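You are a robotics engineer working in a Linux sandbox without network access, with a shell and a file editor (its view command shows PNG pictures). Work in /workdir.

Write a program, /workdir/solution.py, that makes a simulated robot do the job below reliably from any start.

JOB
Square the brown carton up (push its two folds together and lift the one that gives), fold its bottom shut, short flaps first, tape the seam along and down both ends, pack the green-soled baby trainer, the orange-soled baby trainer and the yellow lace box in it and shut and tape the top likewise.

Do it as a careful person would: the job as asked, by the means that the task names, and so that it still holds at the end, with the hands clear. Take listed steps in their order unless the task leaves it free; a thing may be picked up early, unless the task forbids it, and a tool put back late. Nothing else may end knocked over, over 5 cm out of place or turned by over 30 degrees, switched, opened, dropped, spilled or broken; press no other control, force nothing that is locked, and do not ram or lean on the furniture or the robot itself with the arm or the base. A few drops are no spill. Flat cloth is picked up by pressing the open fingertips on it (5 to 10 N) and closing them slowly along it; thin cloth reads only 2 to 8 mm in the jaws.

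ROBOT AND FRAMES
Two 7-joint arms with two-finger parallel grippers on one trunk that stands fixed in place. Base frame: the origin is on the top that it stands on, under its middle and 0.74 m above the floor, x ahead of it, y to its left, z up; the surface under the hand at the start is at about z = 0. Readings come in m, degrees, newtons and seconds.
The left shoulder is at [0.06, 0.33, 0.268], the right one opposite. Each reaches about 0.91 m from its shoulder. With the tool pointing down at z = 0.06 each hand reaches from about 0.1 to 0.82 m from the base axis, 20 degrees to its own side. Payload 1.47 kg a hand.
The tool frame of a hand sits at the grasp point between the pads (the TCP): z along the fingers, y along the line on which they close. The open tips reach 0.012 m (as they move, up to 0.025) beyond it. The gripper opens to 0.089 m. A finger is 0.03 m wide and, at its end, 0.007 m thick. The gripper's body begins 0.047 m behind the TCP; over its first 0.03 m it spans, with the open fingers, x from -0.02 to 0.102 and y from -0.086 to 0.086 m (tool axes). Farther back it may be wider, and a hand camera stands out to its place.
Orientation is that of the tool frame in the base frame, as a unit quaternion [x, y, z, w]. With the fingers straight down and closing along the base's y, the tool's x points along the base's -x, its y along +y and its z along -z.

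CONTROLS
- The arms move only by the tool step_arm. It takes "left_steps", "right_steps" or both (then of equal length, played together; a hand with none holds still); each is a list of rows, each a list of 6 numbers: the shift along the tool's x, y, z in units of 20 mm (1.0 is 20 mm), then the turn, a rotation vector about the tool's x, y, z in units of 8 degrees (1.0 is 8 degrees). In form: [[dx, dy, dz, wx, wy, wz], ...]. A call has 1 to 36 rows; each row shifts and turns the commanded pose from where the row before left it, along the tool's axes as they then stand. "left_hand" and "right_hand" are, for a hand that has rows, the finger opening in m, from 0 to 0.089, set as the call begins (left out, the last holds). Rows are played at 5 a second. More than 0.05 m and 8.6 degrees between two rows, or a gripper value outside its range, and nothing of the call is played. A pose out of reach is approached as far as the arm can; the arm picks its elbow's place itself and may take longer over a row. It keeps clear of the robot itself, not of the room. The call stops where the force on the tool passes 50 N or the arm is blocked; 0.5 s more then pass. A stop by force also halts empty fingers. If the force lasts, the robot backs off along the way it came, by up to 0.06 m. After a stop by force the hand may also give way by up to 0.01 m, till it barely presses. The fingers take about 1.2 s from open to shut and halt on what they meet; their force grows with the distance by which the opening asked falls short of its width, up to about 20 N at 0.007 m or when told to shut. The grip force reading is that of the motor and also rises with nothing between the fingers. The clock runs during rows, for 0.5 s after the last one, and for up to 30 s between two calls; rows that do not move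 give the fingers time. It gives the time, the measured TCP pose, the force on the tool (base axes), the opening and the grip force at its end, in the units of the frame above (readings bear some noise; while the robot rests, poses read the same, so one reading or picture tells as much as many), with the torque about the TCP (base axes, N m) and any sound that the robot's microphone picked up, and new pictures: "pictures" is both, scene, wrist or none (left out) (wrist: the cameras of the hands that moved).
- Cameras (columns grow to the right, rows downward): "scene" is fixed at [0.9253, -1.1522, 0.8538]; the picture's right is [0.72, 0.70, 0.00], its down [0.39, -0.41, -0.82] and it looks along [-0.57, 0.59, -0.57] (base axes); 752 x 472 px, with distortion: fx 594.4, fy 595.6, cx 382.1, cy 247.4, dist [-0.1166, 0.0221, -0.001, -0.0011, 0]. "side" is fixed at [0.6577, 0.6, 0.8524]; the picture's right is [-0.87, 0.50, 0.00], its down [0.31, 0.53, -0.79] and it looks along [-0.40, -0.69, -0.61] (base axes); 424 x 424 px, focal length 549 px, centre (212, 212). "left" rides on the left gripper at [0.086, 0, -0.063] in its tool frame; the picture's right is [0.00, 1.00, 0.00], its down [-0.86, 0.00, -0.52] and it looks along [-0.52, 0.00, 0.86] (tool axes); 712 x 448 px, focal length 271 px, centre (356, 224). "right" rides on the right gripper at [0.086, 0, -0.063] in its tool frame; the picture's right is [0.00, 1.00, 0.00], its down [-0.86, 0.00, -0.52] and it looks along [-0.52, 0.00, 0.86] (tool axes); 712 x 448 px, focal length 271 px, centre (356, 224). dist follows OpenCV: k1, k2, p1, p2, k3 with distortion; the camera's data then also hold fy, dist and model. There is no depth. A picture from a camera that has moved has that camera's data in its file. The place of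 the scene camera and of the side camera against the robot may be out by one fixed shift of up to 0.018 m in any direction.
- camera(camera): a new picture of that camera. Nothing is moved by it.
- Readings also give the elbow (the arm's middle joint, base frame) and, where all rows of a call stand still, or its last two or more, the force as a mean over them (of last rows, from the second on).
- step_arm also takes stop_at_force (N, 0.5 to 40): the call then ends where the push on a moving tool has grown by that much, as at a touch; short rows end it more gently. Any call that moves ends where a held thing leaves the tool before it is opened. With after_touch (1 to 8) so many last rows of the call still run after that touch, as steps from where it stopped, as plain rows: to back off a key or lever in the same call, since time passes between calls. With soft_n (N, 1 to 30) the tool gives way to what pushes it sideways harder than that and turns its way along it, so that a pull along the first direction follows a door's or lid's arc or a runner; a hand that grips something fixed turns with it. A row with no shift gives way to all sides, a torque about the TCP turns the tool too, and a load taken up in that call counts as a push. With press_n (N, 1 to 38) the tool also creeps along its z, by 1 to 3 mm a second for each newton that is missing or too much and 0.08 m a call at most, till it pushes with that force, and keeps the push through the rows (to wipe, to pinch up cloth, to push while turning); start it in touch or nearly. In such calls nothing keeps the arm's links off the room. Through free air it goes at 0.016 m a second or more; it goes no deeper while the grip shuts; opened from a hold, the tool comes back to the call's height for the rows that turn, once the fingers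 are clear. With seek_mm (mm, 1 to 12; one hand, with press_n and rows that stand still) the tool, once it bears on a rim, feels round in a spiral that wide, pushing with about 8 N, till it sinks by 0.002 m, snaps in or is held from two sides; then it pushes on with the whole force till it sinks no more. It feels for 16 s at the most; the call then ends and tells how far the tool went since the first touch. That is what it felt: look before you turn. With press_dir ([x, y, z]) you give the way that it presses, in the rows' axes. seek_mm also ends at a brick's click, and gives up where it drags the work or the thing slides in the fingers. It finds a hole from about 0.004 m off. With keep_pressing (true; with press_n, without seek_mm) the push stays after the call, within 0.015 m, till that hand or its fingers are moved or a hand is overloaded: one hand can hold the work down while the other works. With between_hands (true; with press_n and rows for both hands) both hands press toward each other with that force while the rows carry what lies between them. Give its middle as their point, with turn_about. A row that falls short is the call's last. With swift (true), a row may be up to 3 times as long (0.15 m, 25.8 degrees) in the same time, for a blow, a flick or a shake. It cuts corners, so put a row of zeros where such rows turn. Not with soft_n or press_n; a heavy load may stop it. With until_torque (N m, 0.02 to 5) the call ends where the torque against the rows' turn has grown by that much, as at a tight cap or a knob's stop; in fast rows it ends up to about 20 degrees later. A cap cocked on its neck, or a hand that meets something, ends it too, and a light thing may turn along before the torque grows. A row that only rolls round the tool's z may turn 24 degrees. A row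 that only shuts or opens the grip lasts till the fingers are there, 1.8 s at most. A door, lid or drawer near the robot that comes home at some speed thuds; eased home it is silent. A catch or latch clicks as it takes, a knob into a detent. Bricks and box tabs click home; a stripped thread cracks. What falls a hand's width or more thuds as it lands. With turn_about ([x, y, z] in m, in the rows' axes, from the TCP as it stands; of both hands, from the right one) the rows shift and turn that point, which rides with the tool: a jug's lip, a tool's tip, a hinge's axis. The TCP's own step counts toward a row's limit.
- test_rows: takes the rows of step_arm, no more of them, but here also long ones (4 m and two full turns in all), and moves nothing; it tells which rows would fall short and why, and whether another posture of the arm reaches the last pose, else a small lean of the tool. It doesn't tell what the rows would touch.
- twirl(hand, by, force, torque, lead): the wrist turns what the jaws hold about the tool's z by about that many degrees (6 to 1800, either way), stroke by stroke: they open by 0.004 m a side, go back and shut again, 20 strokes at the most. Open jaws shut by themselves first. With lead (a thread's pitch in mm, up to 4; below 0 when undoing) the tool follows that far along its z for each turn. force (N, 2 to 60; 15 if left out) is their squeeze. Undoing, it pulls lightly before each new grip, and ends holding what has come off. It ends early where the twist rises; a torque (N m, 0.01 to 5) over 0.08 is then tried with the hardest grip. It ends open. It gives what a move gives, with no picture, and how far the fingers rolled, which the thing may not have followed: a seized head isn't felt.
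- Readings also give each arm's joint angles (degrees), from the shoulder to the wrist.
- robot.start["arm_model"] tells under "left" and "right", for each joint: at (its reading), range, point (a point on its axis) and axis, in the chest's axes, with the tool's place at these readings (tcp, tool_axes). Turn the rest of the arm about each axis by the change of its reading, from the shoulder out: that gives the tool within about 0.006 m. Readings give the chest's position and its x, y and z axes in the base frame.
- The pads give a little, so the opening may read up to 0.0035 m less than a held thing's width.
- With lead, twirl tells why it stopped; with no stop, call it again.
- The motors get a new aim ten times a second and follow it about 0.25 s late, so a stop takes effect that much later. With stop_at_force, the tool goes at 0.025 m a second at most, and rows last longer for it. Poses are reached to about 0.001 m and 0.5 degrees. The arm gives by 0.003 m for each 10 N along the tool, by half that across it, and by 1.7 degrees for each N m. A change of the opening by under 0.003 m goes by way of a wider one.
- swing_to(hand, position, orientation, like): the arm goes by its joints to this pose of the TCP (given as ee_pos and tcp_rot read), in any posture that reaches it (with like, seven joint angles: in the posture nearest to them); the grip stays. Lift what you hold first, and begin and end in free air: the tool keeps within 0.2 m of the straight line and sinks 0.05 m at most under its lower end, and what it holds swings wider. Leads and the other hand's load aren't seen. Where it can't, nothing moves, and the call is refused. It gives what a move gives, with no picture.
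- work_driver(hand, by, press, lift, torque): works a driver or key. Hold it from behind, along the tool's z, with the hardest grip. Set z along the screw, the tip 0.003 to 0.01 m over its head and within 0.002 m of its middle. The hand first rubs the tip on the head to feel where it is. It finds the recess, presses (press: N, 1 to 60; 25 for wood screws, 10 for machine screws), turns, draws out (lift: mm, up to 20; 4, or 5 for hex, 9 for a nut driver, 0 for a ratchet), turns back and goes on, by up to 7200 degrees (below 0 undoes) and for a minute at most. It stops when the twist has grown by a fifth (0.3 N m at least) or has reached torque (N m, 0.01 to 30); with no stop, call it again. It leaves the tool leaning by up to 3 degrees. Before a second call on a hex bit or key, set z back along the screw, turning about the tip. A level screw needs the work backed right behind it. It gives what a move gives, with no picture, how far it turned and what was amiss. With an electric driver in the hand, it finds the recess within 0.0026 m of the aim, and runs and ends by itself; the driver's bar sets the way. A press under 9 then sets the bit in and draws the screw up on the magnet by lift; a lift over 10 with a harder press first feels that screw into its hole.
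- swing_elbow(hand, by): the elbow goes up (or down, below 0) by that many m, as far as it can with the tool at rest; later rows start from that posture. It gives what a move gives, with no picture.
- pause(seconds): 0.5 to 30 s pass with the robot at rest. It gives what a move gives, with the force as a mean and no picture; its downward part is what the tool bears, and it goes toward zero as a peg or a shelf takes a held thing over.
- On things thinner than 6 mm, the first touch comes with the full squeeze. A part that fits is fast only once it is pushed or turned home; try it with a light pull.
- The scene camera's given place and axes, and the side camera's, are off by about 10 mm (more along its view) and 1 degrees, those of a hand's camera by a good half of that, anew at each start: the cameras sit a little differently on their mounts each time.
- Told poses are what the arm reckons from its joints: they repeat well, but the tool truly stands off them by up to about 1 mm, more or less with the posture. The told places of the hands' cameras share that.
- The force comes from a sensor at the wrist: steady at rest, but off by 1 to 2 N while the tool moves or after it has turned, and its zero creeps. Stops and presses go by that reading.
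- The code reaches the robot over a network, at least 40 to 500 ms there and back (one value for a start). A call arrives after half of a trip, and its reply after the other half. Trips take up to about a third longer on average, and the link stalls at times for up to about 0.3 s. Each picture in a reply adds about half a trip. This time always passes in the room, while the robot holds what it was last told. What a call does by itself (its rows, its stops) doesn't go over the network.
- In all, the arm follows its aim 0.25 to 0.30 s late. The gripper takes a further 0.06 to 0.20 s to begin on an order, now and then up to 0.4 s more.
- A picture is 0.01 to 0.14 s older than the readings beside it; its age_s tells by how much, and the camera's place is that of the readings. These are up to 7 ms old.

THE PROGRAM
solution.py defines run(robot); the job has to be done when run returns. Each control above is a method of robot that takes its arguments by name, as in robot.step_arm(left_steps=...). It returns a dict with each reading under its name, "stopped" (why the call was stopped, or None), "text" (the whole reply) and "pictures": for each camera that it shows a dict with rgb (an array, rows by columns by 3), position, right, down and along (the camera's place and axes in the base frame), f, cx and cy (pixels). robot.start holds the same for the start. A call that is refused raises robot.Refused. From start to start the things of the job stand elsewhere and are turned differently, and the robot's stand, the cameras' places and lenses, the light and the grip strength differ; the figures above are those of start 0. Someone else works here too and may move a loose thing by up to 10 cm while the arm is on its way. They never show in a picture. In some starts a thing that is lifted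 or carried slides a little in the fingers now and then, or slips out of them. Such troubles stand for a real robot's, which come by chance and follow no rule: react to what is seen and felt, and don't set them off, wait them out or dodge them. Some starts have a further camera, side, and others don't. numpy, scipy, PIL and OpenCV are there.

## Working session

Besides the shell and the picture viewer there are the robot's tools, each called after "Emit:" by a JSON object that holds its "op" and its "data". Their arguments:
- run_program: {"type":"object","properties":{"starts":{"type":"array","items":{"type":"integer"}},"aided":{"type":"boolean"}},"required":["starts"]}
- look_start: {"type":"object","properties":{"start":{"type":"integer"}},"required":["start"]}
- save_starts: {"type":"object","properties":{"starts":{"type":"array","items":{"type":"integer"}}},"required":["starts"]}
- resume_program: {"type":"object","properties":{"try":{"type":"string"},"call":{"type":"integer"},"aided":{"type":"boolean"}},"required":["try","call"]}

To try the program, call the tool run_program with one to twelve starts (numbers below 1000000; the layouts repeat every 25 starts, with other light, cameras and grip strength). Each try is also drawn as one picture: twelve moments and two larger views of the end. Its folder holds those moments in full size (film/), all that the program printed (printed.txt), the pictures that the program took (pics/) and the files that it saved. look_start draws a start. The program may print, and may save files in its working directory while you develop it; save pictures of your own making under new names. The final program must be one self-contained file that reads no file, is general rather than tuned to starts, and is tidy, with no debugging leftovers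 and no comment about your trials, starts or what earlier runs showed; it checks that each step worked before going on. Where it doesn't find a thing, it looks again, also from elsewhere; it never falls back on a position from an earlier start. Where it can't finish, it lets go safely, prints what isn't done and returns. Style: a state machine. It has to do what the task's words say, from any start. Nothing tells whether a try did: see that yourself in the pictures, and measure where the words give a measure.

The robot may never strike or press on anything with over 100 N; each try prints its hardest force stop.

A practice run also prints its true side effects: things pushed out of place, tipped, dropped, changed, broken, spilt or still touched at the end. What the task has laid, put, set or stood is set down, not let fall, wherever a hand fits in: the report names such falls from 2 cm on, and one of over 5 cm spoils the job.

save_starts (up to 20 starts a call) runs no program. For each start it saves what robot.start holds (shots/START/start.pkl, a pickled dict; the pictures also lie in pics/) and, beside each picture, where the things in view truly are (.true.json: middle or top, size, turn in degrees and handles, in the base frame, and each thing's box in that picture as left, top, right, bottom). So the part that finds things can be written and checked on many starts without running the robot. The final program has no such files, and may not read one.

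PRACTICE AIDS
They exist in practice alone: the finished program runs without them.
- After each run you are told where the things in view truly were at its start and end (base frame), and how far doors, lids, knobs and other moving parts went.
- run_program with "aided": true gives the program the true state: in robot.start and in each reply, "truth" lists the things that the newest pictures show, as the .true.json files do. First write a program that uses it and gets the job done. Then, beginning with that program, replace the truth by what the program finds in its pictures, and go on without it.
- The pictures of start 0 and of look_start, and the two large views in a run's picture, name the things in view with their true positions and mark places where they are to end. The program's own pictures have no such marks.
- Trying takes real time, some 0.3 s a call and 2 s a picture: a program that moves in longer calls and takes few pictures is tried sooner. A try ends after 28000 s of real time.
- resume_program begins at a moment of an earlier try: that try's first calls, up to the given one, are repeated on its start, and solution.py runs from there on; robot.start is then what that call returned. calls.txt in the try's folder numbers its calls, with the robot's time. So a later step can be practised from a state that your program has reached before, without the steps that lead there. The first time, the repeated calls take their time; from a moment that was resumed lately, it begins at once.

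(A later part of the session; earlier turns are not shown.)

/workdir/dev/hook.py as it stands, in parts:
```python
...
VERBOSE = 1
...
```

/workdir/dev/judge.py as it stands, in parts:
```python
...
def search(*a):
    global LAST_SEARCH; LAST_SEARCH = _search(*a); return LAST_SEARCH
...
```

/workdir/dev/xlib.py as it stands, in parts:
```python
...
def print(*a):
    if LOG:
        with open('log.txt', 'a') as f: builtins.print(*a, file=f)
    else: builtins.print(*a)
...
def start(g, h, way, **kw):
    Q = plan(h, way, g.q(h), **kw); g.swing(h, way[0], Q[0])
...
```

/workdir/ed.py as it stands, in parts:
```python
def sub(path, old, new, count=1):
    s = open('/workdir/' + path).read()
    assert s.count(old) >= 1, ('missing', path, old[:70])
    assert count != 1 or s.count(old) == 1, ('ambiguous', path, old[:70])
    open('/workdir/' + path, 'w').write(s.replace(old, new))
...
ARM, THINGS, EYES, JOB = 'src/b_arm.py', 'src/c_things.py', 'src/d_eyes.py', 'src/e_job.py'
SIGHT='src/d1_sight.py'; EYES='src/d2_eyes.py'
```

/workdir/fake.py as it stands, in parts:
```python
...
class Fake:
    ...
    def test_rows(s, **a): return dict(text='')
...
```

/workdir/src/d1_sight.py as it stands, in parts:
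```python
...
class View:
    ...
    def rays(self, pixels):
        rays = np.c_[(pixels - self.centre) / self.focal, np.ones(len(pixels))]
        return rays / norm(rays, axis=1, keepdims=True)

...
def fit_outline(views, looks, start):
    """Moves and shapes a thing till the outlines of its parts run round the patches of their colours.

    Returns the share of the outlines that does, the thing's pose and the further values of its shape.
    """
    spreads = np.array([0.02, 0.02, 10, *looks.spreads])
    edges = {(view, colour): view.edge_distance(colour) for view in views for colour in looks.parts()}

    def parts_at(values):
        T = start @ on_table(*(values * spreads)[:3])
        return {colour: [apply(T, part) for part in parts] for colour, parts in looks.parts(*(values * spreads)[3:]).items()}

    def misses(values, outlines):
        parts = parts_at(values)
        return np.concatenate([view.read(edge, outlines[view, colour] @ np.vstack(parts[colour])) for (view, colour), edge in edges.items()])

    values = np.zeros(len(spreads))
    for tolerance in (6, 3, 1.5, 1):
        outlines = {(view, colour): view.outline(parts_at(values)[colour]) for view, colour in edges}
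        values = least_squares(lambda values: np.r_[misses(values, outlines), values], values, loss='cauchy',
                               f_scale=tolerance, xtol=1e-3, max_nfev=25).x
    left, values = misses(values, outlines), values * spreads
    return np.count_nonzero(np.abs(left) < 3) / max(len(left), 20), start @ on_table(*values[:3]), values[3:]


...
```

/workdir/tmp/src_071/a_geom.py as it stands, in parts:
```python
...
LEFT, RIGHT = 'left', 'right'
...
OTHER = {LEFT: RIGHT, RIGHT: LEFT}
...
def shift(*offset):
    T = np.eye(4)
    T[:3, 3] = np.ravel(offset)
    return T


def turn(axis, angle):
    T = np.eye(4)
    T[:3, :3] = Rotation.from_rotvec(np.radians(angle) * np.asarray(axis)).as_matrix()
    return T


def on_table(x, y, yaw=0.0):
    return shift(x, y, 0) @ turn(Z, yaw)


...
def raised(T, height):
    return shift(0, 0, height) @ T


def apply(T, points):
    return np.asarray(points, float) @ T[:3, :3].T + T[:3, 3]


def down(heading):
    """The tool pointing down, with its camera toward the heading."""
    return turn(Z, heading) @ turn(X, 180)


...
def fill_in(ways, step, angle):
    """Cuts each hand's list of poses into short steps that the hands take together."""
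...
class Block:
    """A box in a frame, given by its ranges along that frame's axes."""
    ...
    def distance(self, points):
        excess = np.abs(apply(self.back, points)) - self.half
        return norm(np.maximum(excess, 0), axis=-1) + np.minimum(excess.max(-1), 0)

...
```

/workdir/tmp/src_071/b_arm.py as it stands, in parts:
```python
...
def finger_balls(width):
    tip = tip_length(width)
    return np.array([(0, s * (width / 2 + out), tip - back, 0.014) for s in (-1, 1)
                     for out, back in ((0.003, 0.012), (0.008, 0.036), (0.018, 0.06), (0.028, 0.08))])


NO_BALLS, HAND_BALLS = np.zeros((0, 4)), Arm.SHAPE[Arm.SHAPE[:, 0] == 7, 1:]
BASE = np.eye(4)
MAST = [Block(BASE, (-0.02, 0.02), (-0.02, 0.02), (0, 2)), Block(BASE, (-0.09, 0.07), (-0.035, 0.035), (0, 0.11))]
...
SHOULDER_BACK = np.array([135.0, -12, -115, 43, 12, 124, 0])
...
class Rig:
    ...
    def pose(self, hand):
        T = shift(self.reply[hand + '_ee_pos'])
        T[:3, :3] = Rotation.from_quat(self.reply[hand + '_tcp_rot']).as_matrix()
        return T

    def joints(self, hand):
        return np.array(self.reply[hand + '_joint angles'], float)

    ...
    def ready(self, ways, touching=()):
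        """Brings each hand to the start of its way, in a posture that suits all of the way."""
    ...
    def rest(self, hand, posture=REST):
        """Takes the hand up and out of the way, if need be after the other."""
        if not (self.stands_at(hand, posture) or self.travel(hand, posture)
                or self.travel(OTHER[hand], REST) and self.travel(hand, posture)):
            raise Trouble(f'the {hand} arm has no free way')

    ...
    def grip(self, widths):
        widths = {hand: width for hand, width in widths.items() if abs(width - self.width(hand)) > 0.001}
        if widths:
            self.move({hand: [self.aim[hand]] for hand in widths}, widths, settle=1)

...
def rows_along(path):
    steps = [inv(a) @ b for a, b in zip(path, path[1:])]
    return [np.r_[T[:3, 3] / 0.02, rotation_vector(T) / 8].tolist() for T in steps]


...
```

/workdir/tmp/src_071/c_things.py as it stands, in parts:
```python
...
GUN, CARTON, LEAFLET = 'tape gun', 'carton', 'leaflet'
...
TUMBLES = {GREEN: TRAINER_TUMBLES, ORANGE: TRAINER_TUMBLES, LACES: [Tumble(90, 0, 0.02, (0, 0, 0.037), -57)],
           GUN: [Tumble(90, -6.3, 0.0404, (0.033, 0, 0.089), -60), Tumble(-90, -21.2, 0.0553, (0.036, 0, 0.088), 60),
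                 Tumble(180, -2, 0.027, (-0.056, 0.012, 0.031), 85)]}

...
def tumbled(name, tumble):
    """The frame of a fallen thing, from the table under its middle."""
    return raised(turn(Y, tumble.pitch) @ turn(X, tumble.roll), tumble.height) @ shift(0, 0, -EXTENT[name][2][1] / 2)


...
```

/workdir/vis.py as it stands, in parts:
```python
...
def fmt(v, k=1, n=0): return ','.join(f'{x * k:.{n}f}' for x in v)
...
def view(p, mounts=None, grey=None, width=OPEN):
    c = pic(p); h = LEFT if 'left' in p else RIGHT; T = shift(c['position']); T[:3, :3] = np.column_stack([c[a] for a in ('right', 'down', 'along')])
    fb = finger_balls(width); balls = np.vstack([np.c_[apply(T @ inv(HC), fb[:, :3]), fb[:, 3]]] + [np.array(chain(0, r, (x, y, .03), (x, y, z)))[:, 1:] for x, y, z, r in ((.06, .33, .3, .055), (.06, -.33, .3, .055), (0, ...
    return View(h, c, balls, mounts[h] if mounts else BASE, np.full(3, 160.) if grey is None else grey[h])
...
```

View /workdir/tmp/m.png

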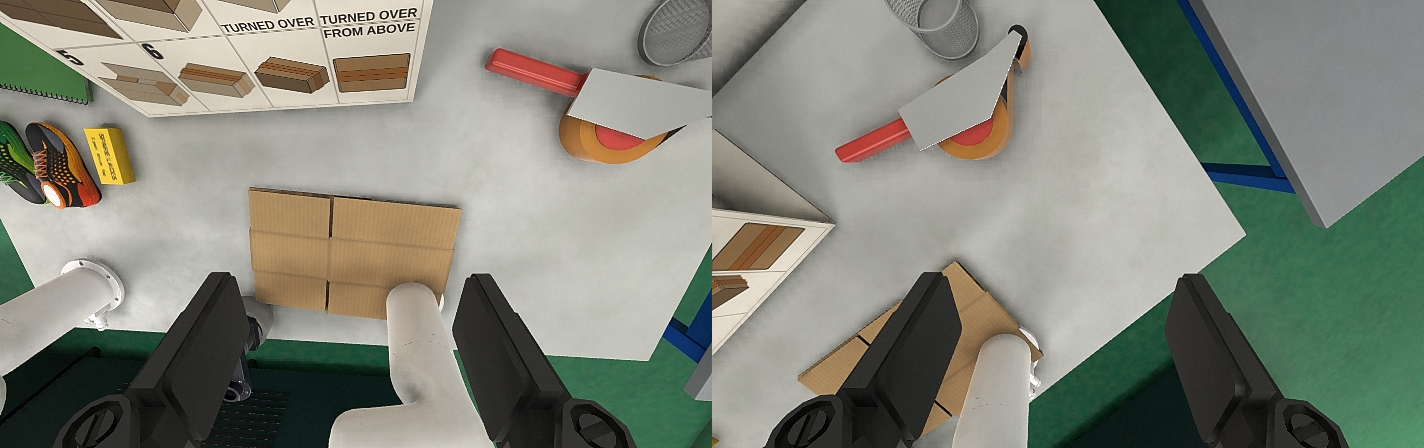

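```bash
cd /workdir && python3 - <<'EOF'
from vis import *
fs=sorted(glob.glob('runs/071_start22/pics/*right.png'))[-4:]
T=on_table(.415,-.547,-106)@tumbled(GUN,TUMBLES[GUN][2])
for f,px in ((fs[0],[(591,68),(565,119),(645,139),(487,58)]),(fs[-1],[(187,112),(208,150),(281,110),(299,30),(126,156)])):
    v=view(f); r=v.rays(np.array(px,float))@v.pose[:3,:3].T; o=v.pose[:3,3]
    z=np.array([.054]*(len(px)-1)+[.035]); P=o+r*((z-o[2])/r[:,2])[:,None]; print([fmt(p,1000) for p in apply(inv(T),P)])
EOF
sed -n 1,75p src/b_arm.py
```

```text
['-38,-34,1', '-36,27,1', '76,21,5', '-160,-15,15']
['-40,-33,1', '-42,19,1', '73,12,5', '138,-64,7', '-154,-22,16']


# ---------------------------------------------------------------- the arms

def chain(link, radius, *points):
    """Balls (link, x, y, z, radius) that fill a tube through the points."""
    balls = []
        count = int(np.ceil(norm(np.subtract(a, b)) / (0.9 * radius)))
        balls += [(link, *p, radius) for p in np.linspace(a, b, count, endpoint=False)]
    return balls + [(link, *points[-1], radius)]


def spin(axis, radians):
    """Rotation matrices about one coordinate axis."""
    i, j = (axis + 1) % 3, (axis + 2) % 3
    R = np.zeros(np.shape(radians) + (3, 3))
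    R[..., axis, axis] = 1
    R[..., i, i] = R[..., j, j] = np.cos(radians)
    R[..., j, i] = np.sin(radians)
    R[..., i, j] = -R[..., j, i]
    return R


class Arm:
    """Kinematics of one arm, and its shape as balls. Q is a stack of postures."""

    LIMITS = np.array([[-175, 175], [-116, 118], [-175, 175], [-3, 181], [-175, 175], [-95, 178], [-175, 175]])
    LINKS = np.array([[0, 0, 0], [0, 0, 0], [0, 0, 0], [0.0525, 0, 0.293], [-0.0775, 0, 0.3425],
                      [0, 0, 0], [-0.076, 0, 0.2469]])
    SHAPE = np.array(
        chain(0, 0.052, (0, 0, -0.22), (0, 0, 0))
        + chain(2, 0.046, (0, 0.075, 0), (0, 0.072, 0.11), (0, 0, 0.15), (0, 0, 0.21))
        + chain(3, 0.046, (0.026, 0, 0.25), (0.0525, 0.022, 0.293))
        + chain(4, 0.043, (0, -0.065, 0), (-0.0775, -0.06, 0.08), (-0.0775, 0.014, 0.11), (-0.0775, 0, 0.23))
        + chain(5, 0.032, (0, -0.035, -0.105), (0, -0.06, -0.055))
        + chain(6, 0.042, (0, -0.047, 0), (0, 0.02, 0), (-0.076, 0, 0), (-0.076, 0, 0.09))
        + [(7, 0, y, -0.115, 0.037) for y in (-0.015, 0.015)] + [(7, 0, y, -0.075, 0.032) for y in (-0.022, 0.022)]
        + [(7, -0.038, 0, -0.095, 0.024), (7, 0.088, 0, -0.072, 0.02), (7, 0.06, 0, -0.098, 0.015)])
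    TOOL_FLIP = np.array([-1, -1, 1])

    def __init__(self, side):
        self.shoulder = np.array([0.06, 0.33 * side, 0.268])
        self.sense = np.array([-side, 1] * 3 + [-side], float)
        self.link = self.SHAPE[:, 0].astype(int)
        self.centres = self.SHAPE[:, 1:4] * [1, -side, 1]
        self.radii = self.SHAPE[:, 4]
        a, b = self.link[:, None], self.link[None]
        self.pairs = np.nonzero((a <= 2) & (b >= 5) | (a == 0) & (b >= 3) | (a == 4) & (b == 7)
                                | (a == 2) & (b == 4) & (self.centres[None, :, 2] > 0.15))

    def frames(self, Q):
        """Axes and origins of the base, the six inner links and the tool."""
        Q = np.radians(np.atleast_2d(Q)) * self.sense
        R, P = [np.tile(np.eye(3), (len(Q), 1, 1))], [np.tile(self.shoulder, (len(Q), 1))]
        for i in range(7):
            P.append(P[-1] + R[-1] @ self.LINKS[i])
            R.append(R[-1] @ spin(1 if i % 2 else 2, Q[:, i]))
        R[-1] = R[-1] * self.TOOL_FLIP
        return np.stack(R, 1), np.stack(P, 1)

    def tool(self, q):
        R, P = self.frames(q)
        T = shift(P[0, 7])
        T[:3, :3] = R[0, 7]
        return T

    def balls(self, Q, extra):
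        """Centres and radii of the arm's balls, followed by extra ones that ride on the tool."""
        R, P = self.frames(Q)
        link = np.r_[self.link, np.full(len(extra), 7)]
        centres = np.vstack([self.centres, extra[:, :3]])
        return P[:, link] + np.einsum('nkij,kj->nki', R[:, link], centres), np.r_[self.radii, extra[:, 3]]

    def spare_travel(self, Q):
```

```bash
cd /workdir && sed -n 120,149p src/b_arm.py; cat dev/t.py; cat dev/s.py; cat mk; python3 - <<'EOF'
from ed import *
sub(THINGS,"(-0.056, 0.012, 0.031), 85)","(-0.067, 0.012, 0.031), 85)")
sub(SIGHT,"""    return np.count_nonzero(np.abs(left) < 3) / max(len(left), 20), start""","""    fit = np.count_nonzero(np.abs(left) < 3) / max(len(left), 20) if norm(values[:2]) < 0.12 else 0
    return fit, start""")
EOF
```

```text
        return np.stack(track, 1), miss


def tip_length(width):
    """How far the fingertips reach beyond the TCP at an opening."""
    return np.interp(width, [0, 0.03, 0.06, 0.075, OPEN], [0.0245, 0.024, 0.021, 0.017, 0.012])


def finger_balls(width):
    tip = tip_length(width)
    return np.array([(0, s * (width / 2 + out), tip - back, 0.014) for s in (-1, 1)
                     for out, back in ((0.003, 0.012), (0.008, 0.036), (0.018, 0.06), (0.028, 0.08))])


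NO_BALLS, HAND_BALLS = np.zeros((0, 4)), Arm.SHAPE[Arm.SHAPE[:, 0] == 7, 1:]
BASE = np.eye(4)
MAST = [Block(BASE, (-0.02, 0.02), (-0.02, 0.02), (0, 2)), Block(BASE, (-0.09, 0.07), (-0.035, 0.035), (0, 0.11))]
TABLE_TOP = Block(BASE, (-2, 2), (-2, 2), (-1, 0))
ARM_FEET = [Block(on_table(0.06, 0.33 * side), (-0.05, 0.05), (-0.05, 0.05), (0, 1)) for side in (1, -1)]
FENCE = [Block(BASE, (0.61, 2), (-2, 2), (0, 2)), Block(BASE, (-2, -0.31), (-2, 2), (0, 2)),
         Block(BASE, (0.18, 2), (0.5, 2), (0, 2)), Block(BASE, (-2, 2), (0.48, 2), (0, 0.2)),
         Block(BASE, (-2, 2), (-2, -0.86), (0, 0.2)), Block(BASE, (0.46, 2), (-2, -0.59), (0, 0.16)),
         Block(BASE, (-2, -0.15), (0.1, 2), (0, 0.16))]
REST = np.array([-5.0, -44, 0, 132, 0, 92, -5])
SHOULDER_BACK = np.array([135.0, -12, -115, 43, 12, 124, 0])
EASY, FAIR, TOO_AWKWARD = 1.3, 3, 25


class Rig:
    """Moves the arms, keeping them clear of each other and of the known obstacles."""
MAX_STEPS=110; VERBOSE=1
STOP_AT='clear_bench'
#!/bin/bash
# ./mk            final program;  ./mk a b ..  program + dev/hook.py + dev/a.py + dev/b.py
cd /workdir; cat src/*.py $( [ $# -gt 0 ] && echo dev/hook.py; for a in "$@"; do echo dev/$a.py; done) > solution.py; python3 -m py_compile solution.py
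```

```bash
cd /workdir && sed -n '/    def pack/,$p' src/e_job.py
```

```text
    def packing_cost(self, name, place):
        """How awkward it will be to take a thing from a place once the carton stands."""
        self.rig.obstacles[UPRIGHT] = carton_blocks(STANDING_SPOT, UPRIGHT)
        cost = self.easiest_hold(name, place, BERTHS[name].holds, [LEFT])[0]
        del self.rig.obstacles[UPRIGHT]
        return cost

    def grasp(self, name, hand, hold, onward=()):
        """Closes the hand on a thing. Unless it has fallen over, the hand looks on its way down whether it is still there."""
        rig, eyes = self.rig, self.eyes
        place, upright = eyes.places[name], name not in eyes.tumbles
        way = approach(place @ hold)
        rig.grip({hand: self.opening(name)})
        rig.ready_alone(hand, [*way, *onward], [name])
        rig.follow({hand: way[:-1]})
        if upright and not near(eyes.spot(name, hand), place, 0.015, 12):
            raise Trouble(f'the {name} is not where it was')
        for height in (0.042, 0):
            rig.follow({hand: [raised(eyes.places[name] @ hold, height)]}, step=0.005, stop_at_force=7)
            if upright and name in GOODS and not eyes.lies_still(name, hand):
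                raise Trouble(f'the {name} is not where it was')
        self.take_hold(name, hand, hold)

    def pick(self, name, hand, hold, onward=()):
        self.grasp(name, hand, hold, onward)
        self.rig.follow({hand: approach(self.rig.aim[hand])[::-1]}, step=0.015)
        self.check_hold()

    def take_hold(self, name, hand, hold):
        rig, eyes = self.rig, self.eyes
        self.home.setdefault(name, eyes.places[name])
        rig.grip({hand: 0})
        self.held, rig.load[hand] = (name, hand, hold), balls_of(name, inv(hold) @ eyes.attitude(name))
        self.check_hold()
        del rig.obstacles[name]

    def let_go(self, opening):
        hand = self.held[1]
        self.held, self.rig.load[hand] = None, NO_BALLS
        self.rig.grip({hand: opening})

    def still_held(self):
        if self.rig.width(self.held[1]) < 0.015:
            self.let_go(OPEN)
        return bool(self.held)

    def spots_near(self, name, place, yaws=range(0, 360, 30), shunning=()):
        """Free spots for a thing, the nearest to the place first."""
        offsets = sorted(itertools.product(np.arange(-0.2, 0.21, 0.05), repeat=2), key=norm)
        spots = (shift(*offset, 0) @ place @ turn(Z, yaw) for offset in offsets for yaw in yaws)
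        return list(itertools.islice((spot for spot in spots if self.is_free(name, spot, 0.03, shunning)), 120))

    def check_hold(self):
        name = self.held[0]
        if not self.still_held():
            raise Trouble(f'the {name} is not in the hand')

    def is_free(self, name, spot, room, shunning=()):
        patch = footprint(name, spot)
        return (self.eyes.bare(footprint(name, spot, 0.016)) and nearest(self.others(name), patch) > room
                and all(nearest([block], patch) > 0.012 for block in shunning))

    def free_spots(self, name):
        """Places beside the bench with room all round, the best first, each with the cost of straying from the row."""
        bench, offered = self.bench(), []
        grid = itertools.product(np.arange(0.2, 0.5, 0.01), np.arange(0.1, 0.375, 0.01), range(-180, 180, 15))
        period = 180 if name == LACES else 360
        for cost, x, y, yaw in sorted((((x - 0.315) / 0.05) ** 2 - y / 0.03 + (wrap(yaw, period) / 20) ** 2, x, y, yaw) for x, y, yaw in grid):
            spot = on_table(x, y, BERTHS[name].yaw + yaw)
            if self.is_free(name, spot, 0.026, bench) and not any(near(spot, T, 0.025, 10) for _, T in offered):
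                offered.append((cost, spot))
                yield cost - offered[0][0], spot

    def easiest_move(self, name, takings):
        """Which hand best carries a thing by which hold to which spot in the row; None if every way is awkward."""
        limit, best = 5 * FAIR, None
        for spot_cost, spot in self.free_spots(name):
            if takings[0][0] + spot_cost + EASY > limit:
                break
            spot_cost += self.packing_cost(name, spot)
            for cost, hand, hold in takings:
                if cost + spot_cost < limit:
                    cost += spot_cost + self.easiest_hold(name, spot, [hold], [hand])[0]
                    if cost < limit:
                        limit, best = cost, (hand, hold, spot)
        return best

    def set_aside(self, name):
        """Carries one of the goods into the row, from where it is easy to pack; if that is full, just off the bench."""
        place, bench = self.eyes.places[name], self.bench()
        takings = [taking for taking in self.takings(name, grasps_of(name)) if taking[0] < 2 * FAIR]
        move = takings and self.easiest_move(name, takings)
        if move:
            self.carry(name, move)
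        elif not takings or openness(place) < 0.25:
            return self.draw_out(name)
        elif nearest(bench, footprint(name, place)) < 0:
            self.carry(name, self.easiest_carry(name, grasps_of(name), self.spots_near(name, place, shunning=bench)))
        self.laid_out.append(name)

    def carry(self, name, move):
        if not move:
            return self.shove_clear(name)
        hand, hold, spot = move
        self.pick(name, hand, hold)
        self.lay_down(spot)

    def shove_clear(self, name):
        """Slides a thing that no hand can close on to a freer spot."""
        x, y, z = apply(self.eyes.attitude(name), GUN_ROLL if name == GUN else np.mean(EXTENT[name], 1))
        holds = [shift(x, y, 2 * z) @ down(heading) @ turn(Y, pitch) @ shift(0, 0, -tip_length(0))
                 for pitch in (0, 30, -30) for heading in range(0, 360, 90)]
        spots = self.spots_near(name, self.eyes.places[name], [0])[:6]
        if not spots:
            raise Trouble(f'there is no room for the {name}')
        self.slide(name, max(spots, key=lambda spot: nearest(self.others(name), footprint(name, spot))), holds, 0)

    def draw_out(self, name):
        """Drags a thing away from the nearest arm's base by its far end. On the table a poor hold will do."""
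        rig, place = self.rig, self.eyes.places[name]
        end = max(0.035, -0.035, key=lambda along: openness(place @ shift(along, 0, 0)))
        spots = [shift(length * cos(heading), length * sin(heading), 0) @ place for length in (0.08, 0.15) for heading in range(-90, 91, 15)]
        spots = [spot for spot in spots if openness(spot) > openness(place) + 0.04 and self.is_free(name, spot, 0.012)]
        limit, best = TOO_AWKWARD, None
        for cost, hand, hold in self.takings(name, grasps_of(name, [end], range(-45, 61, 15), leans=(0, 12, -12, 20, -20))):
            leaning = (hold[2, 1] / 0.2) ** 2
            if cost + leaning + EASY < limit:
                cost, found, index = rig.choose([approach(place @ hold) + approach(spot @ hold)[::-1] for spot in spots], [name], [hand], FAIR)
                if found and cost + leaning < limit:
                    limit, best = cost + leaning, (hand, hold, spots[index])
        if not best:
            return self.shove_clear(name)
        hand, hold, spot = best
        self.grasp(name, hand, hold, approach(spot @ hold)[::-1])
        rig.follow({hand: [spot @ hold]}, step=0.005, stop_at_force=15)
        self.leave_at(spot)

    def lay_down(self, spot):
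        rig, (_, hand, hold) = self.rig, self.held
        way = approach(spot @ hold)
        rig.ready_alone(hand, way)
        rig.follow({hand: way[:-1]})
        self.lower(way[-1], 0.05)
        self.leave_at(spot)

    def lower(self, T, leeway):
        """Lowers the held thing till it stands, which it has to with the hand at most the leeway above T."""
        rig, (name, hand, _) = self.rig, self.held
        self.check_hold()
        if rig.move({hand: [raised(T, 0.012)]}, step=0.0055, stop_at_force=10):
            rig.touch(hand, raised(T, -0.006), 2.5)
        if rig.pose(hand)[2, 3] > T[2, 3] + leeway:
            raise Trouble(f'the {name} does not go all the way down')

    def leave_at(self, spot):
        rig, (name, hand, hold) = self.rig, self.held
        way = approach(spot @ hold)
        self.let_go(self.opening(name))
        self.eyes.note(name, spot)
        rig.follow({hand: way[-2:-1]})
        self.eyes.spot(name, hand)
        rig.follow({hand: way[:1]})

    def slide(self, name, target, holds, opening):
        """Slides a thing to the target under the fingertips, set on it as one of the holds says."""
        rig, place = self.rig, self.eyes.places[name]
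        rig.grip(both(lambda hand: opening))
        ways = [[raised(place @ hold, 0.07), *(T @ hold for T in shuffle(place, target))] for hold in holds]
        _, hand, index = rig.choose(ways, [name])
        if not hand:
            raise Trouble(f'no hand gets at the {name}')
        rig.ready_alone(hand, ways[index], [name])
        way = ways[index][1:]
        rig.follow({hand: [raised(way[0], 0.012)]}, step=0.01)
        if not rig.touch(hand, raised(way[0], -0.012), 5):
            raise Trouble(f'the fingers do not meet the {name}')
        way = [raised(T, rig.aim[hand][2, 3] - T[2, 3] - 0.002) for T in way]
        rig.follow({hand: way[:1]}, settle=1)
        rig.follow({hand: way[1:]}, step=0.008, angle=3, settle=1)
        rig.follow({hand: [raised(way[-1], 0.09)]})
        self.eyes.note(name, target)

    def ease_leaflet_back(self):
        """Pushes each end of the leaflet's foot back a little if it reaches onto the bench."""
        rig, leaflet = self.rig, self.eyes.places.get(LEAFLET)
        foot = np.outer(np.linspace(-0.5, 0.5, 15), Y) * LEAFLET_WIDTH + 0.01 * Z
        if leaflet is None or nearest([BENCH], apply(leaflet, foot)) > 0:
            return 'place_sheet'
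        line = min(BENCH_DEPTH, self.home.setdefault(LEAFLET, leaflet)[0, 3] + 0.03)
        rig.grip(both(lambda hand: 0))
        for x, y, _ in sorted(apply(leaflet, foot[[2, -3]]), key=lambda end: end[0]):
            ways = [[shift(along, y, z) @ turn(Y, -10) @ turn(X, lean) @ down(heading) @ shift(0, 0, -tip_length(0))
                     for along, z in ((x - 0.03, 0.1), (x - 0.03, 0.024), (line + 0.004, 0.024), (line - 0.02, 0.1))]
                    for lean in (0, 30, -30) for heading in (90, -90)]
            _, hand, index = rig.choose(ways, [LEAFLET, CARTON])
            if hand and x < line + 0.01:
                rig.ready_alone(hand, ways[index], [LEAFLET, CARTON])
                rig.follow({hand: ways[index]}, step=0.005, stop_at_force=15)
        self.eyes.note(LEAFLET, on_table(line + 0.001, leaflet[1, 3]))
        return 'place_sheet'

    # squaring up

    def place_sheet(self):
        """Slides the flat carton to where both hands can reach its folds."""
        sheet = self.eyes.carton()
        if near(sheet, SQUARING_SPOT, 0.008, 2.5):
            return 'square_up'
        holds = [shift(x, y - WIDTH / 2, HEIGHT[FLAT] + tip_length(OPEN)) @ down(heading)
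                 for x, y in ((0, 0), (0, 0.04), (0.02, 0.08), (0.02, 0.12)) for heading in (90, -90)]
        self.slide(CARTON, sheet_way(sheet)[1], holds, OPEN)
        return 'place_sheet'

    def square_up(self):
        """Pushes the folds together, lifts the one that gives, and bends it past square so that it stays."""
        rig = self.rig
        sheet = self.eyes.places[CARTON]

        def frame(angle):
            return sheet @ shift(0, np.interp(angle, [30, 75], [0, -0.085]), 0)

        def stop(angle, away=0.0):
            return frame(angle) @ edge_on(LEFT, (0, LENGTH / 2 + away, np.interp(angle, [35, 88], [0.002, 0.016])),
                                          np.interp(angle, [35, 88], [0, 27]))

        def lifter(angle, away=0.0, press=0.0):
            fold = (0, -LENGTH / 2 - WIDTH * cos(angle) - away, CARD + WIDTH * sin(angle) - press)
            tilt, overlap = np.interp(angle, [10, 60], [10, 20]), np.interp(angle, [10, 60, 80], [0.005, 0.02, 0.026])
            return (frame(angle) @ shift(fold) @ turn(Y, np.interp(angle, [30, 80], [12, 0])) @ turn(X, tilt) @ down(0)
                    @ shift(0, -OPEN / 2, overlap - tip_length(OPEN)))

        rising = np.arange(10, 89, 6)
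        rig.grip({LEFT: 0.03, RIGHT: OPEN})
        rig.ready({LEFT: [raised(stop(2, 0.012), 0.08), stop(2, 0.012)] + [stop(a) for a in rising],
                   RIGHT: [raised(lifter(2, 0.015), 0.08), lifter(2, 0.015)] + [lifter(a) for a in rising]}, [CARTON])
        rig.follow({LEFT: [stop(2, 0.012)], RIGHT: [lifter(2, 0.015)]}, step=0.012, settle=1)
        squeeze = 0.006
        for angle in (2, 2, 2, 2.5, 3, 4, 6, 10):
            rig.follow({LEFT: [stop(angle, -squeeze)], RIGHT: [lifter(angle, -squeeze)]}, step=0.003, settle=3)
            squeeze += np.clip((35 + rig.force(RIGHT)[1]) / 2500, -0.002, 0.005)
        easing = [(angle, -squeeze * max(0, 1 - (angle - 10) / 25)) for angle in rising]
        rig.follow({LEFT: [stop(*k) for k in easing], RIGHT: [lifter(*k) for k in easing]}, step=0.005, settle=1)
        for press in np.arange(0.006, 0.016, 0.0015):
            rig.follow({RIGHT: [lifter(88, 0, press)]}, settle=2)
            if rig.force(RIGHT)[2] > 9:
                break
        else:
            raise Trouble('the carton did not open')
        rig.follow({LEFT: [raised(stop(88, 0.02), 0.05), raised(stop(88, 0.06), 0.2)]})
        rig.follow({RIGHT: [lifter(angle, 0, press) for angle in range(93, 134, 5)]}, step=0.007, settle=12)
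        rig.follow({RIGHT: [lifter(angle, 0, press / 2) for angle in range(128, 87, -5)] + [raised(lifter(88, 0.02), 0.08)]},
                   step=0.015)
        self.eyes.confirm(LYING, place=frame(55))
        return 'stand_up'

    def between_hands(self, way_of):
        """Takes the carton between the hands by its ends. way_of tells each hand's way at a distance from the middle."""
        rig = self.rig
        wide, tight = END + 0.018, END - 0.0035
        coming = both(lambda hand: [raised(way_of(hand, wide)[0], 0.07), way_of(hand, wide)[0]])
        leaving = both(lambda hand: [way_of(hand, wide)[-1], raised(way_of(hand, wide + 0.015)[-1], 0.11)])
        rig.grip(both(lambda hand: 0.022))
        rig.ready(both(lambda hand: coming[hand] + way_of(hand, tight) + leaving[hand]), [CARTON])
        rig.follow(coming, settle=2)
        slack = rig.force(LEFT)[1] - rig.force(RIGHT)[1]
        rig.follow(both(lambda hand: way_of(hand, tight)[:1]), step=0.003, settle=3)
        squeeze = (rig.force(LEFT)[1] - rig.force(RIGHT)[1] - slack) / 2
        if squeeze < 2:
            raise Trouble('the carton is not between the hands')
        tight -= (11 - squeeze) / 3000
        rig.follow(both(lambda hand: way_of(hand, tight)), step=0.01, angle=4, settle=1)
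        rig.follow(leaving, step=0.008)

    def centred_carton(self):
        """Measures the standing carton, after sliding it back to its spot if it has strayed."""
        carton = self.eyes.carton()
        if near(carton, STANDING_SPOT, 0.011, 3.5):
< truncated lines 278-289 >
...    They allow for the drift that the carton has afterwards, as it settles and is worked on.
        """
        edge = self.eyes.places[CARTON] @ shift(REACH[stance], 0, 0)
        last_edge = STANDING_SPOT @ inv(drift) @ shift(-REACH[next_stance], 0, 0)
        carried = np.degrees(np.arctan2(*pin)) + 17
        first_roll = 46 - carried

        def hold(hand, edge, angle, reach):
            point = apply(turn(Y, angle), (-pin[0], SIDE[hand] * reach, pin[1]))
            return edge @ edge_on(hand, point, 12, np.interp(angle, [0, carried, 90], [first_roll, 46, 25]))

        def tipping(hand, reach):
            stages = np.r_[np.linspace(0, carried, 5), np.linspace(carried, 90, 7)]
            drawn_in = np.r_[0, 0.06, 0.26, 0.6, np.full(5, 0.9), 0.92, 0.96, 1]
            heights = np.r_[0.015, np.full(4, 0.022), np.linspace(-0.001, -0.002, 7)]
            return [hold(hand, raised(blend(edge, last_edge, share), z), angle, reach)
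                    for angle, share, z in zip(stages, drawn_in, heights)]

        self.between_hands(tipping)
        self.eyes.confirm(next_stance, None if next_stance == ON_SIDE else (0, 0), STANDING_SPOT)

    def stand_up(self):
        self.tip_over(LYING, INVERTED, (0.097, 0.135), on_table(0, 0, 4))
        return 'fold_short_flaps'

    def lay_on_side(self):
        self.tip_over(INVERTED, ON_SIDE, (0.075, 0.138))
        return 'set_upright'

    def set_upright(self):
        self.tip_over(ON_SIDE, UPRIGHT, (0.07, 0.13), on_table(0.008, 0, -3))
        return 'pack'

    def unpacked(self):
        return [name for name in GOODS if name not in self.packed]

    def pack(self):
        rig, hand, name = self.rig, LEFT, self.unpacked()[0]
        berth, carton = BERTHS[name], self.centred_carton()
        cost, _, hold = self.easiest_hold(name, self.eyes.places[name], berth.holds, [hand])
        if cost > 2 * FAIR:
            self.set_aside(name)
            return 'pack'
        self.pick(name, hand, hold)
        T = berth.tool(carton, hold)
        rig.ready({hand: [raised(T, 0.19), T]}, [CARTON])
        self.lower(T, 0.013)
        self.let_go(rig.width(hand) + 0.014)
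        rig.grip({hand: rig.width(hand) - 0.004})
        rig.follow({hand: [raised(T, 0.06)]}, step=0.008)
        rig.follow({hand: [raised(T, 0.19)]})
        return 'tuck_in'

    def tuck_in(self):
        """Checks that a thing is in the carton, and shoves it to the wall to make room for the next."""
        rig, hand, name = self.rig, LEFT, self.unpacked()[0]
        if not self.eyes.in_carton(name):
            raise Trouble(f'the {name} is not in the carton')
        berth = BERTHS[name]
        if berth.shove:
            way = berth.shoving(self.eyes.places[CARTON])
            rig.grip({hand: 0})
            rig.ready({hand: way}, [CARTON])
            if rig.move({hand: way[:2]}, step=0.015) and rig.move({hand: way[2:-1]}, step=0.005, angle=3, stop_at_force=10):
                rig.grip({hand: berth.shove[-1]})
                rig.grip({hand: 0})
            rig.follow({hand: [raised(rig.aim[hand], 0.24 - rig.aim[hand][2, 3])]})
        self.packed.append(name)
        return 'pack' if self.unpacked() else 'fold_short_flaps'

    def fold_short_flaps(self):
        rig, stance = self.rig, self.eyes.stance
        hinges = raised(self.centred_carton(), HEIGHT[stance] - 2 * CARD)
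        tilt, deepest = 25, (155 if stance == INVERTED else 106)

        def pusher(hand, angle, radius=0.062, away=0.0):
            off = CARD + away + max(0, 0.03 * sin(angle - 90 + tilt))
            point = (0, SIDE[hand] * (LENGTH / 2 - radius * sin(angle) + off * cos(angle)), radius * cos(angle) + off * sin(angle))
            return hinges @ edge_on(hand, point, tilt, 5)

        coming = both(lambda hand: [pusher(hand, 0, 0.11, 0.04), pusher(hand, 0, away=0.025)])
        folding = both(lambda hand: [pusher(hand, angle) for angle in np.linspace(0, deepest, 16)])
        leaving = both(lambda hand: [pusher(hand, 90), pusher(hand, 45, away=0.01), pusher(hand, 10, 0.13)])
        rig.grip(both(lambda hand: 0.02))
        rig.ready(both(lambda hand: coming[hand] + folding[hand] + leaving[hand]), [CARTON])
        rig.follow(coming)
        rig.follow(folding, step=0.007, settle=8)
        rig.follow(leaving, step=0.012)
        self.eyes.confirm(stance, (87 if stance == INVERTED else 54, 0))
        return 'fold_long_flaps' if stance == INVERTED else 'pin_short_flaps'

    def pin_short_flaps(self):
        """Over the goods the short flaps do not stay down, so one hand pins them till the far flap is over them."""
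        rig = self.rig
        hinges = raised(self.centred_carton(), HEIGHT[UPRIGHT] - CARD)
        pin = hinges @ shift(-0.03, 0, tip_length(OPEN) - 0.028) @ down(180)

        def pusher(angle, radius=0.05, away=0.0):
            return on_long_flap(LEFT, hinges, angle, radius, away, y=0.05)

        coming = [pusher(0, 0.12, 0.02), pusher(0, away=0.02)]
        folding = [pusher(angle) for angle in range(0, 91, 6)]
        rig.grip({LEFT: 0, RIGHT: OPEN})
        rig.ready({LEFT: coming + folding, RIGHT: [raised(pin, 0.12), pin]}, [CARTON])
        rig.follow({LEFT: coming[1:], RIGHT: [pin]}, step=0.005, stop_at_force=20)
        self.bear_down(RIGHT, pin, 12)
        rig.follow({LEFT: folding}, step=0.007)
        self.bear_down(LEFT, raised(folding[-1], 0.002), 22)
        rig.follow({RIGHT: [raised(pin, 0.13)]}, step=0.012)
        return 'fold_last_flap'

    def fold_last_flap(self):
        """Folds the near flap while the other hand's push on the far one keeps the carton in place."""
        rig = self.rig
        hinges = raised(self.eyes.places[CARTON], HEIGHT[UPRIGHT] - CARD)

        def pusher(angle, radius=0.055, away=0.0):
            return on_long_flap(RIGHT, hinges, angle, radius, away, y=-0.02)

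        coming = [pusher(0, 0.12, 0.02), pusher(0, away=0.02)]
        folding = [pusher(angle) for angle in range(0, 91, 6)]
        leaving = {hand: [shift(SIDE[hand] * 0.02, 0, 0.04) @ T, shift(SIDE[hand] * 0.03, SIDE[hand] * 0.06, 0.13) @ T]
                   for hand, T in ((LEFT, rig.aim[LEFT]), (RIGHT, folding[-1]))}
        rig.grip({RIGHT: 0})
        rig.ready({RIGHT: coming + folding + leaving[RIGHT]}, [CARTON])
        rig.follow({RIGHT: coming})
        rig.follow({RIGHT: folding}, step=0.007, settle=8)
        rig.follow(leaving, step=0.012)
        self.eyes.confirm(UPRIGHT, (87, 47))
        return 'take_gun'

    def fold_long_flaps(self):
        rig = self.rig
        hinges = raised(self.centred_carton(), HEIGHT[INVERTED] - CARD)
        coming = both(lambda hand: [shift(0, SIDE[hand] * 0.05, 0) @ on_long_flap(hand, hinges, 0, 0.12, 0.02),
                                    on_long_flap(hand, hinges, 0, 0.1, 0.02), on_long_flap(hand, hinges, 0, away=0.02)])
        folding = both(lambda hand: [on_long_flap(hand, hinges, angle) for angle in range(0, 91, 6)])
        leaving = both(lambda hand: [on_long_flap(hand, hinges, 60), on_long_flap(hand, hinges, 30),
                                     shift(0, SIDE[hand] * 0.08, 0) @ on_long_flap(hand, hinges, 10, 0.13)])
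        rig.grip(both(lambda hand: 0))
        rig.ready(both(lambda hand: coming[hand] + folding[hand] + leaving[hand]), [CARTON])
        rig.follow(coming)
        rig.follow(folding, step=0.007, settle=8)
        rig.follow(leaving, step=0.012)
        self.eyes.confirm(INVERTED, (87, 47))
        return 'take_gun'

    def easiest_lift(self, place, hold=GUN_HOLD):
        """The cost, and the way in the lying gun's frame, of raising it clear of everything with the right hand."""
        def room(T):
            return nearest(self.others(GUN), apply(place @ T, GUN_BALLS[:, :3]))

        lifts = [gun_lift(back, aside) for back in (0, 0.1, 0.2) for aside in (0, -0.06, 0.06)]
        ways = [[raised(hold, 0.09), *(lift @ hold)] for lift in np.array(lifts) if min(map(room, lift)) > min(room(BASE) - 0.005, 0.04)]
        cost, hand, index = self.rig.choose([list(place @ way) for way in ways], [GUN], [RIGHT], FAIR)
        return cost, ways[index] if hand else None

    def carry_gun(self, spots):
        """Carries the gun level, by its handle, to one of the spots, or else to where the other hand can take over."""
        holds = grasps_at(GUN_NECK)
        self.carry(GUN, self.easiest_carry(GUN, holds, spots) or self.easiest_carry(GUN, holds, self.spots_near(GUN, RELAY_SPOT)))

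    def make_gun_handy(self):
        """Moves the gun if it lies on the bench or is awkward to raise."""
        for _ in range(3):
            place = self.eyes.places[GUN]
            if nearest([BENCH, SQUARING_STRIP], footprint(GUN, place)) > 0.02 and self.easiest_lift(place)[0] < 3 * FAIR:
                return
            self.carry_gun(self.spots_near(GUN, GUN_SPOT, [0]))

    def lay_gun_ready(self):
        self.make_gun_handy()
        return 'ease_leaflet_back'

    def take_gun(self):
        rig, eyes, hand = self.rig, self.eyes, RIGHT
        self.make_gun_handy()
        self.centred_carton()
        rig.grip({hand: 0.055})
        lift = self.gun_way(GUN_HOLD)
        rig.ready_alone(hand, list(eyes.places[GUN] @ lift), [GUN])
        way = eyes.spot(GUN, hand) @ lift
        rig.follow({hand: way[:2]}, step=0.005, stop_at_force=10)
        self.take_hold(GUN, hand, GUN_HOLD)
        self.slip, self.aside = np.zeros(3), 0.0
        rig.follow({hand: way[2:]}, settle=2)
        self.check_gun()
        return 'hold_flaps'

    def gun_way(self, hold):
        way = self.easiest_lift(self.eyes.places[GUN], hold)[1]
        if way is None:
            raise Trouble('the right hand does not get at the place of the tape gun')
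        return way

    def roll_on(self, way, normal, push, give):
        """Rolls the gun along the way, pushing against the normal; returns how often tape was heard to come off the roll.

        give is the hand's yield in m/N.
        """
        rig, ahead = self.rig, list(way)
        rig.follow({RIGHT: [shift(normal * 0.012) @ way[0]]}, step=0.012, settle=4)
        rig.sounds.clear()
        unloaded, depth, deepest = rig.force(RIGHT), -0.004, 0.012 + push * give
        while ahead:
            rig.follow({RIGHT: [shift(-normal * depth) @ ahead[0]]}, step=0.004, settle=3)
            lack = push - (rig.force(RIGHT) - unloaded) @ normal
            if len(ahead) < len(way) or lack < 0.1 * push or depth == deepest:
                ahead.pop(0)
            depth = min(depth + 0.7 * lack * give, deepest)
        rig.follow({RIGHT: [shift(normal * max(deepest - depth, 0.01)) @ way[-1]]}, step=0.006)
        return rig.sounds.count('rip')

    def tape(self, way, normal, push, give, rips):
        """Tape only takes with the roller on the seam, so a stroke with too few rips is made again to either side."""
        for aside in self.aside + np.array([0, 0.011, -0.011]):
            if self.roll_on([shift(aside, 0, 0) @ T for T in way], normal, push, give) >= rips:
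                self.aside = aside
                return
        raise Trouble('the tape does not take')

    def seam(self):
        return Seam(self.eyes.places[CARTON], HEIGHT[self.eyes.stance], self.slip)

    def check_gun(self):
        """Measures how far the roller is out of place because the gun has slid or turned in the fingers."""
        self.check_hold()
        hold = self.eyes.in_hand(*self.held)
        if hold is not None:
            self.slip = apply(GUN_HOLD @ inv(hold), GUN_ROLLER) - GUN_ROLLER
        if norm(self.slip) > 0.03:
            raise Trouble('the tape gun sits badly in the fingers')

    def bear_down(self, hand, T, force):
        """Lowers the fingers on what lies at T till they press on it with the force."""
        rig = self.rig
        for height in np.arange(-0.002, -0.024, -0.002):
            rig.follow({hand: [raised(T, height)]}, step=0.005, settle=2)
            if rig.force(hand)[2] > force:
                return
        raise Trouble('the fingers do not meet the carton')

    def hold_flaps(self):
        """Brings the gun to the start of the seam, and holds the long flaps shut with the other hand."""
        rig, seam = self.rig, self.seam()
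        rig.grip({LEFT: 0})
        rig.ready(seam.rehearsal(), [CARTON])
        rig.follow({LEFT: [seam.ASIDE]})
        rig.follow({RIGHT: seam.crossing}, step=0.015)
        rig.follow({LEFT: seam.over_flaps})
        rig.follow({RIGHT: seam.coming}, step=0.015, settle=1)
        rig.grip({LEFT: OPEN})
        self.bear_down(LEFT, seam.holding, 26)
        self.check_gun()
        return 'tape_first_end'

    def tape_first_end(self):
        seam = self.seam()
        self.tape(seam.first_end, seam.carton[:3, 1], push=4.7, give=0.0025, rips=2)
        self.rig.follow({RIGHT: [seam.first_edge]}, step=0.008)
        self.tape(seam.along[:2], Z, push=7, give=0.0005, rips=1)
        self.eyes.expect(self.eyes.stance, (90, 90))
        return 'tape_seam'

    def tape_seam(self):
        rig, seam = self.rig, self.seam()
        rig.follow({LEFT: [raised(seam.holding, 0.04)]})
        rig.grip({LEFT: 0})
        rig.follow({LEFT: [seam.ASIDE]})
        self.tape(seam.along[1:], Z, push=7, give=0.0005, rips=9)
        rig.follow({RIGHT: seam.last_edge})
        self.check_hold()
        return 'tape_last_end'

    def tape_last_end(self):
        rig, seam = self.rig, self.seam()
        rig.follow({LEFT: [raised(seam.steadying, 0.03)]})
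        rig.grip({LEFT: OPEN})
        self.bear_down(LEFT, seam.steadying, 15)
        self.tape(seam.last_end, -seam.carton[:3, 1], push=4.7, give=0.0012, rips=2)
        rig.follow({RIGHT: [seam.cut]}, step=0.012)
        rig.follow({LEFT: [raised(seam.steadying, 0.12)]})
        if 'snap' not in rig.sounds:
            raise Trouble('the tape is not cut')
        return 'put_gun_down'

    def lay_gun_down(self):
        rig, hand, place = self.rig, RIGHT, self.eyes.places[GUN]
        way = list(place @ self.gun_way(shift(-self.slip[0], 0, 0) @ GUN_HOLD))[::-1]
        rig.ready_alone(hand, way)
        self.check_hold()
        rig.follow({hand: way[:-1]}, step=0.015, settle=1)
        self.let_go(0.055)
        self.eyes.note(GUN, place)
        rig.follow({hand: way[-1:]})
        self.eyes.spot(GUN, hand)

    def put_gun_down(self):
        if self.held:
            self.lay_gun_down()
        elif self.eyes.stance == INVERTED:
            self.make_gun_handy()
        return 'check_seam'

    def check_seam(self):
        if not self.eyes.seam_taped():
            raise Trouble('the tape does not run along the seam and down both ends')
        self.taped.append(self.eyes.stance)
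        return 'lay_on_side' if self.eyes.stance == INVERTED else 'put_gun_back'

    def put_gun_back(self):
        if near(self.eyes.places[GUN], self.home[GUN], 0.03, 15):
            return 'done'
        self.carry_gun([self.home[GUN]])
        return 'put_gun_back'


def run(robot):
    Job(robot).run()
```

```bash
cd /workdir && cat > dev/mast.py <<'EOF'
MAX_STEPS=10; VERBOSE=0
def main(job):
    rig = job.rig; rng = np.random.default_rng(int(rig.robot.start['pictures']['left']['rgb'].sum())); out = []
    rig.obstacles[LEAFLET] = [Block(BASE, (0.15, 1), (-1, 1), (0, 0.28))]
    for hand in (RIGHT,):
        rig.rest(hand); rig.rest(OTHER[hand], SHOULDER_BACK); rig.grip({hand: .066})
        for heading in (0, 60, 120, 180, -120, -60):
            S = shift(.16, .1, .33) @ down(heading)
            try: rig.ready({hand: [S, shift(.03, .12, .15) @ down(heading)]}, [LEAFLET, 'mast'])
            except Trouble: continue
            k = 0
            while k < 9:
                T = shift(rng.uniform(-.03, .15), rng.uniform(.02, .16), .028) @ turn(X, rng.choice([0, 0, -15])) @ turn(Y, rng.choice([0, 15, 30, 45])) @ down(heading + rng.uniform(-30, 30))
                B = np.vstack([HAND_BALLS, finger_balls(.066)])
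                cl = lambda T: [min((b.distance(apply(T, B[:, :3])) - B[:, 3])) for b in MAST]
                if min(cl(raised(T, .15))) < .035 or not -.03 < min(cl(T)) < .03: continue
                k += 1
                path = fill_in({hand: [S, raised(T, .15)]}, .06, 16)[hand]; n = len(path); path += [raised(T, z) for z in np.linspace(.145, 0, 37 - n)]
                text = rig.robot.test_rows(**{hand + '_steps': rows_along(path)})['text']
                m = re.search(r'fall short: row (\d+).*?: (.*?); short by ([\d.]+)', text)
                out.append((path, m and (int(m[1]), m[2], float(m[3])), rig.joints(hand)))
    pickle.dump(out, open('mast.pkl', 'wb'))
EOF
grep -n "import" dev/hook.py dev/judge.py src/a_geom.py | cut -c1-120; ./mk judge mast
```

```text
dev/hook.py:4:import builtins, pickle, base64, time, traceback, json
dev/hook.py:69:        import zlib
dev/judge.py:21:    import zlib
src/a_geom.py:6:import collections
src/a_geom.py:7:import functools
src/a_geom.py:8:import itertools
src/a_geom.py:9:import re
src/a_geom.py:11:import cv2
src/a_geom.py:12:import numpy as np
src/a_geom.py:13:from numpy.linalg import inv, norm
src/a_geom.py:14:from scipy.ndimage import map_coordinates
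src/a_geom.py:15:from scipy.optimize import least_squares
src/a_geom.py:16:from scipy.spatial.transform import Rotation
```

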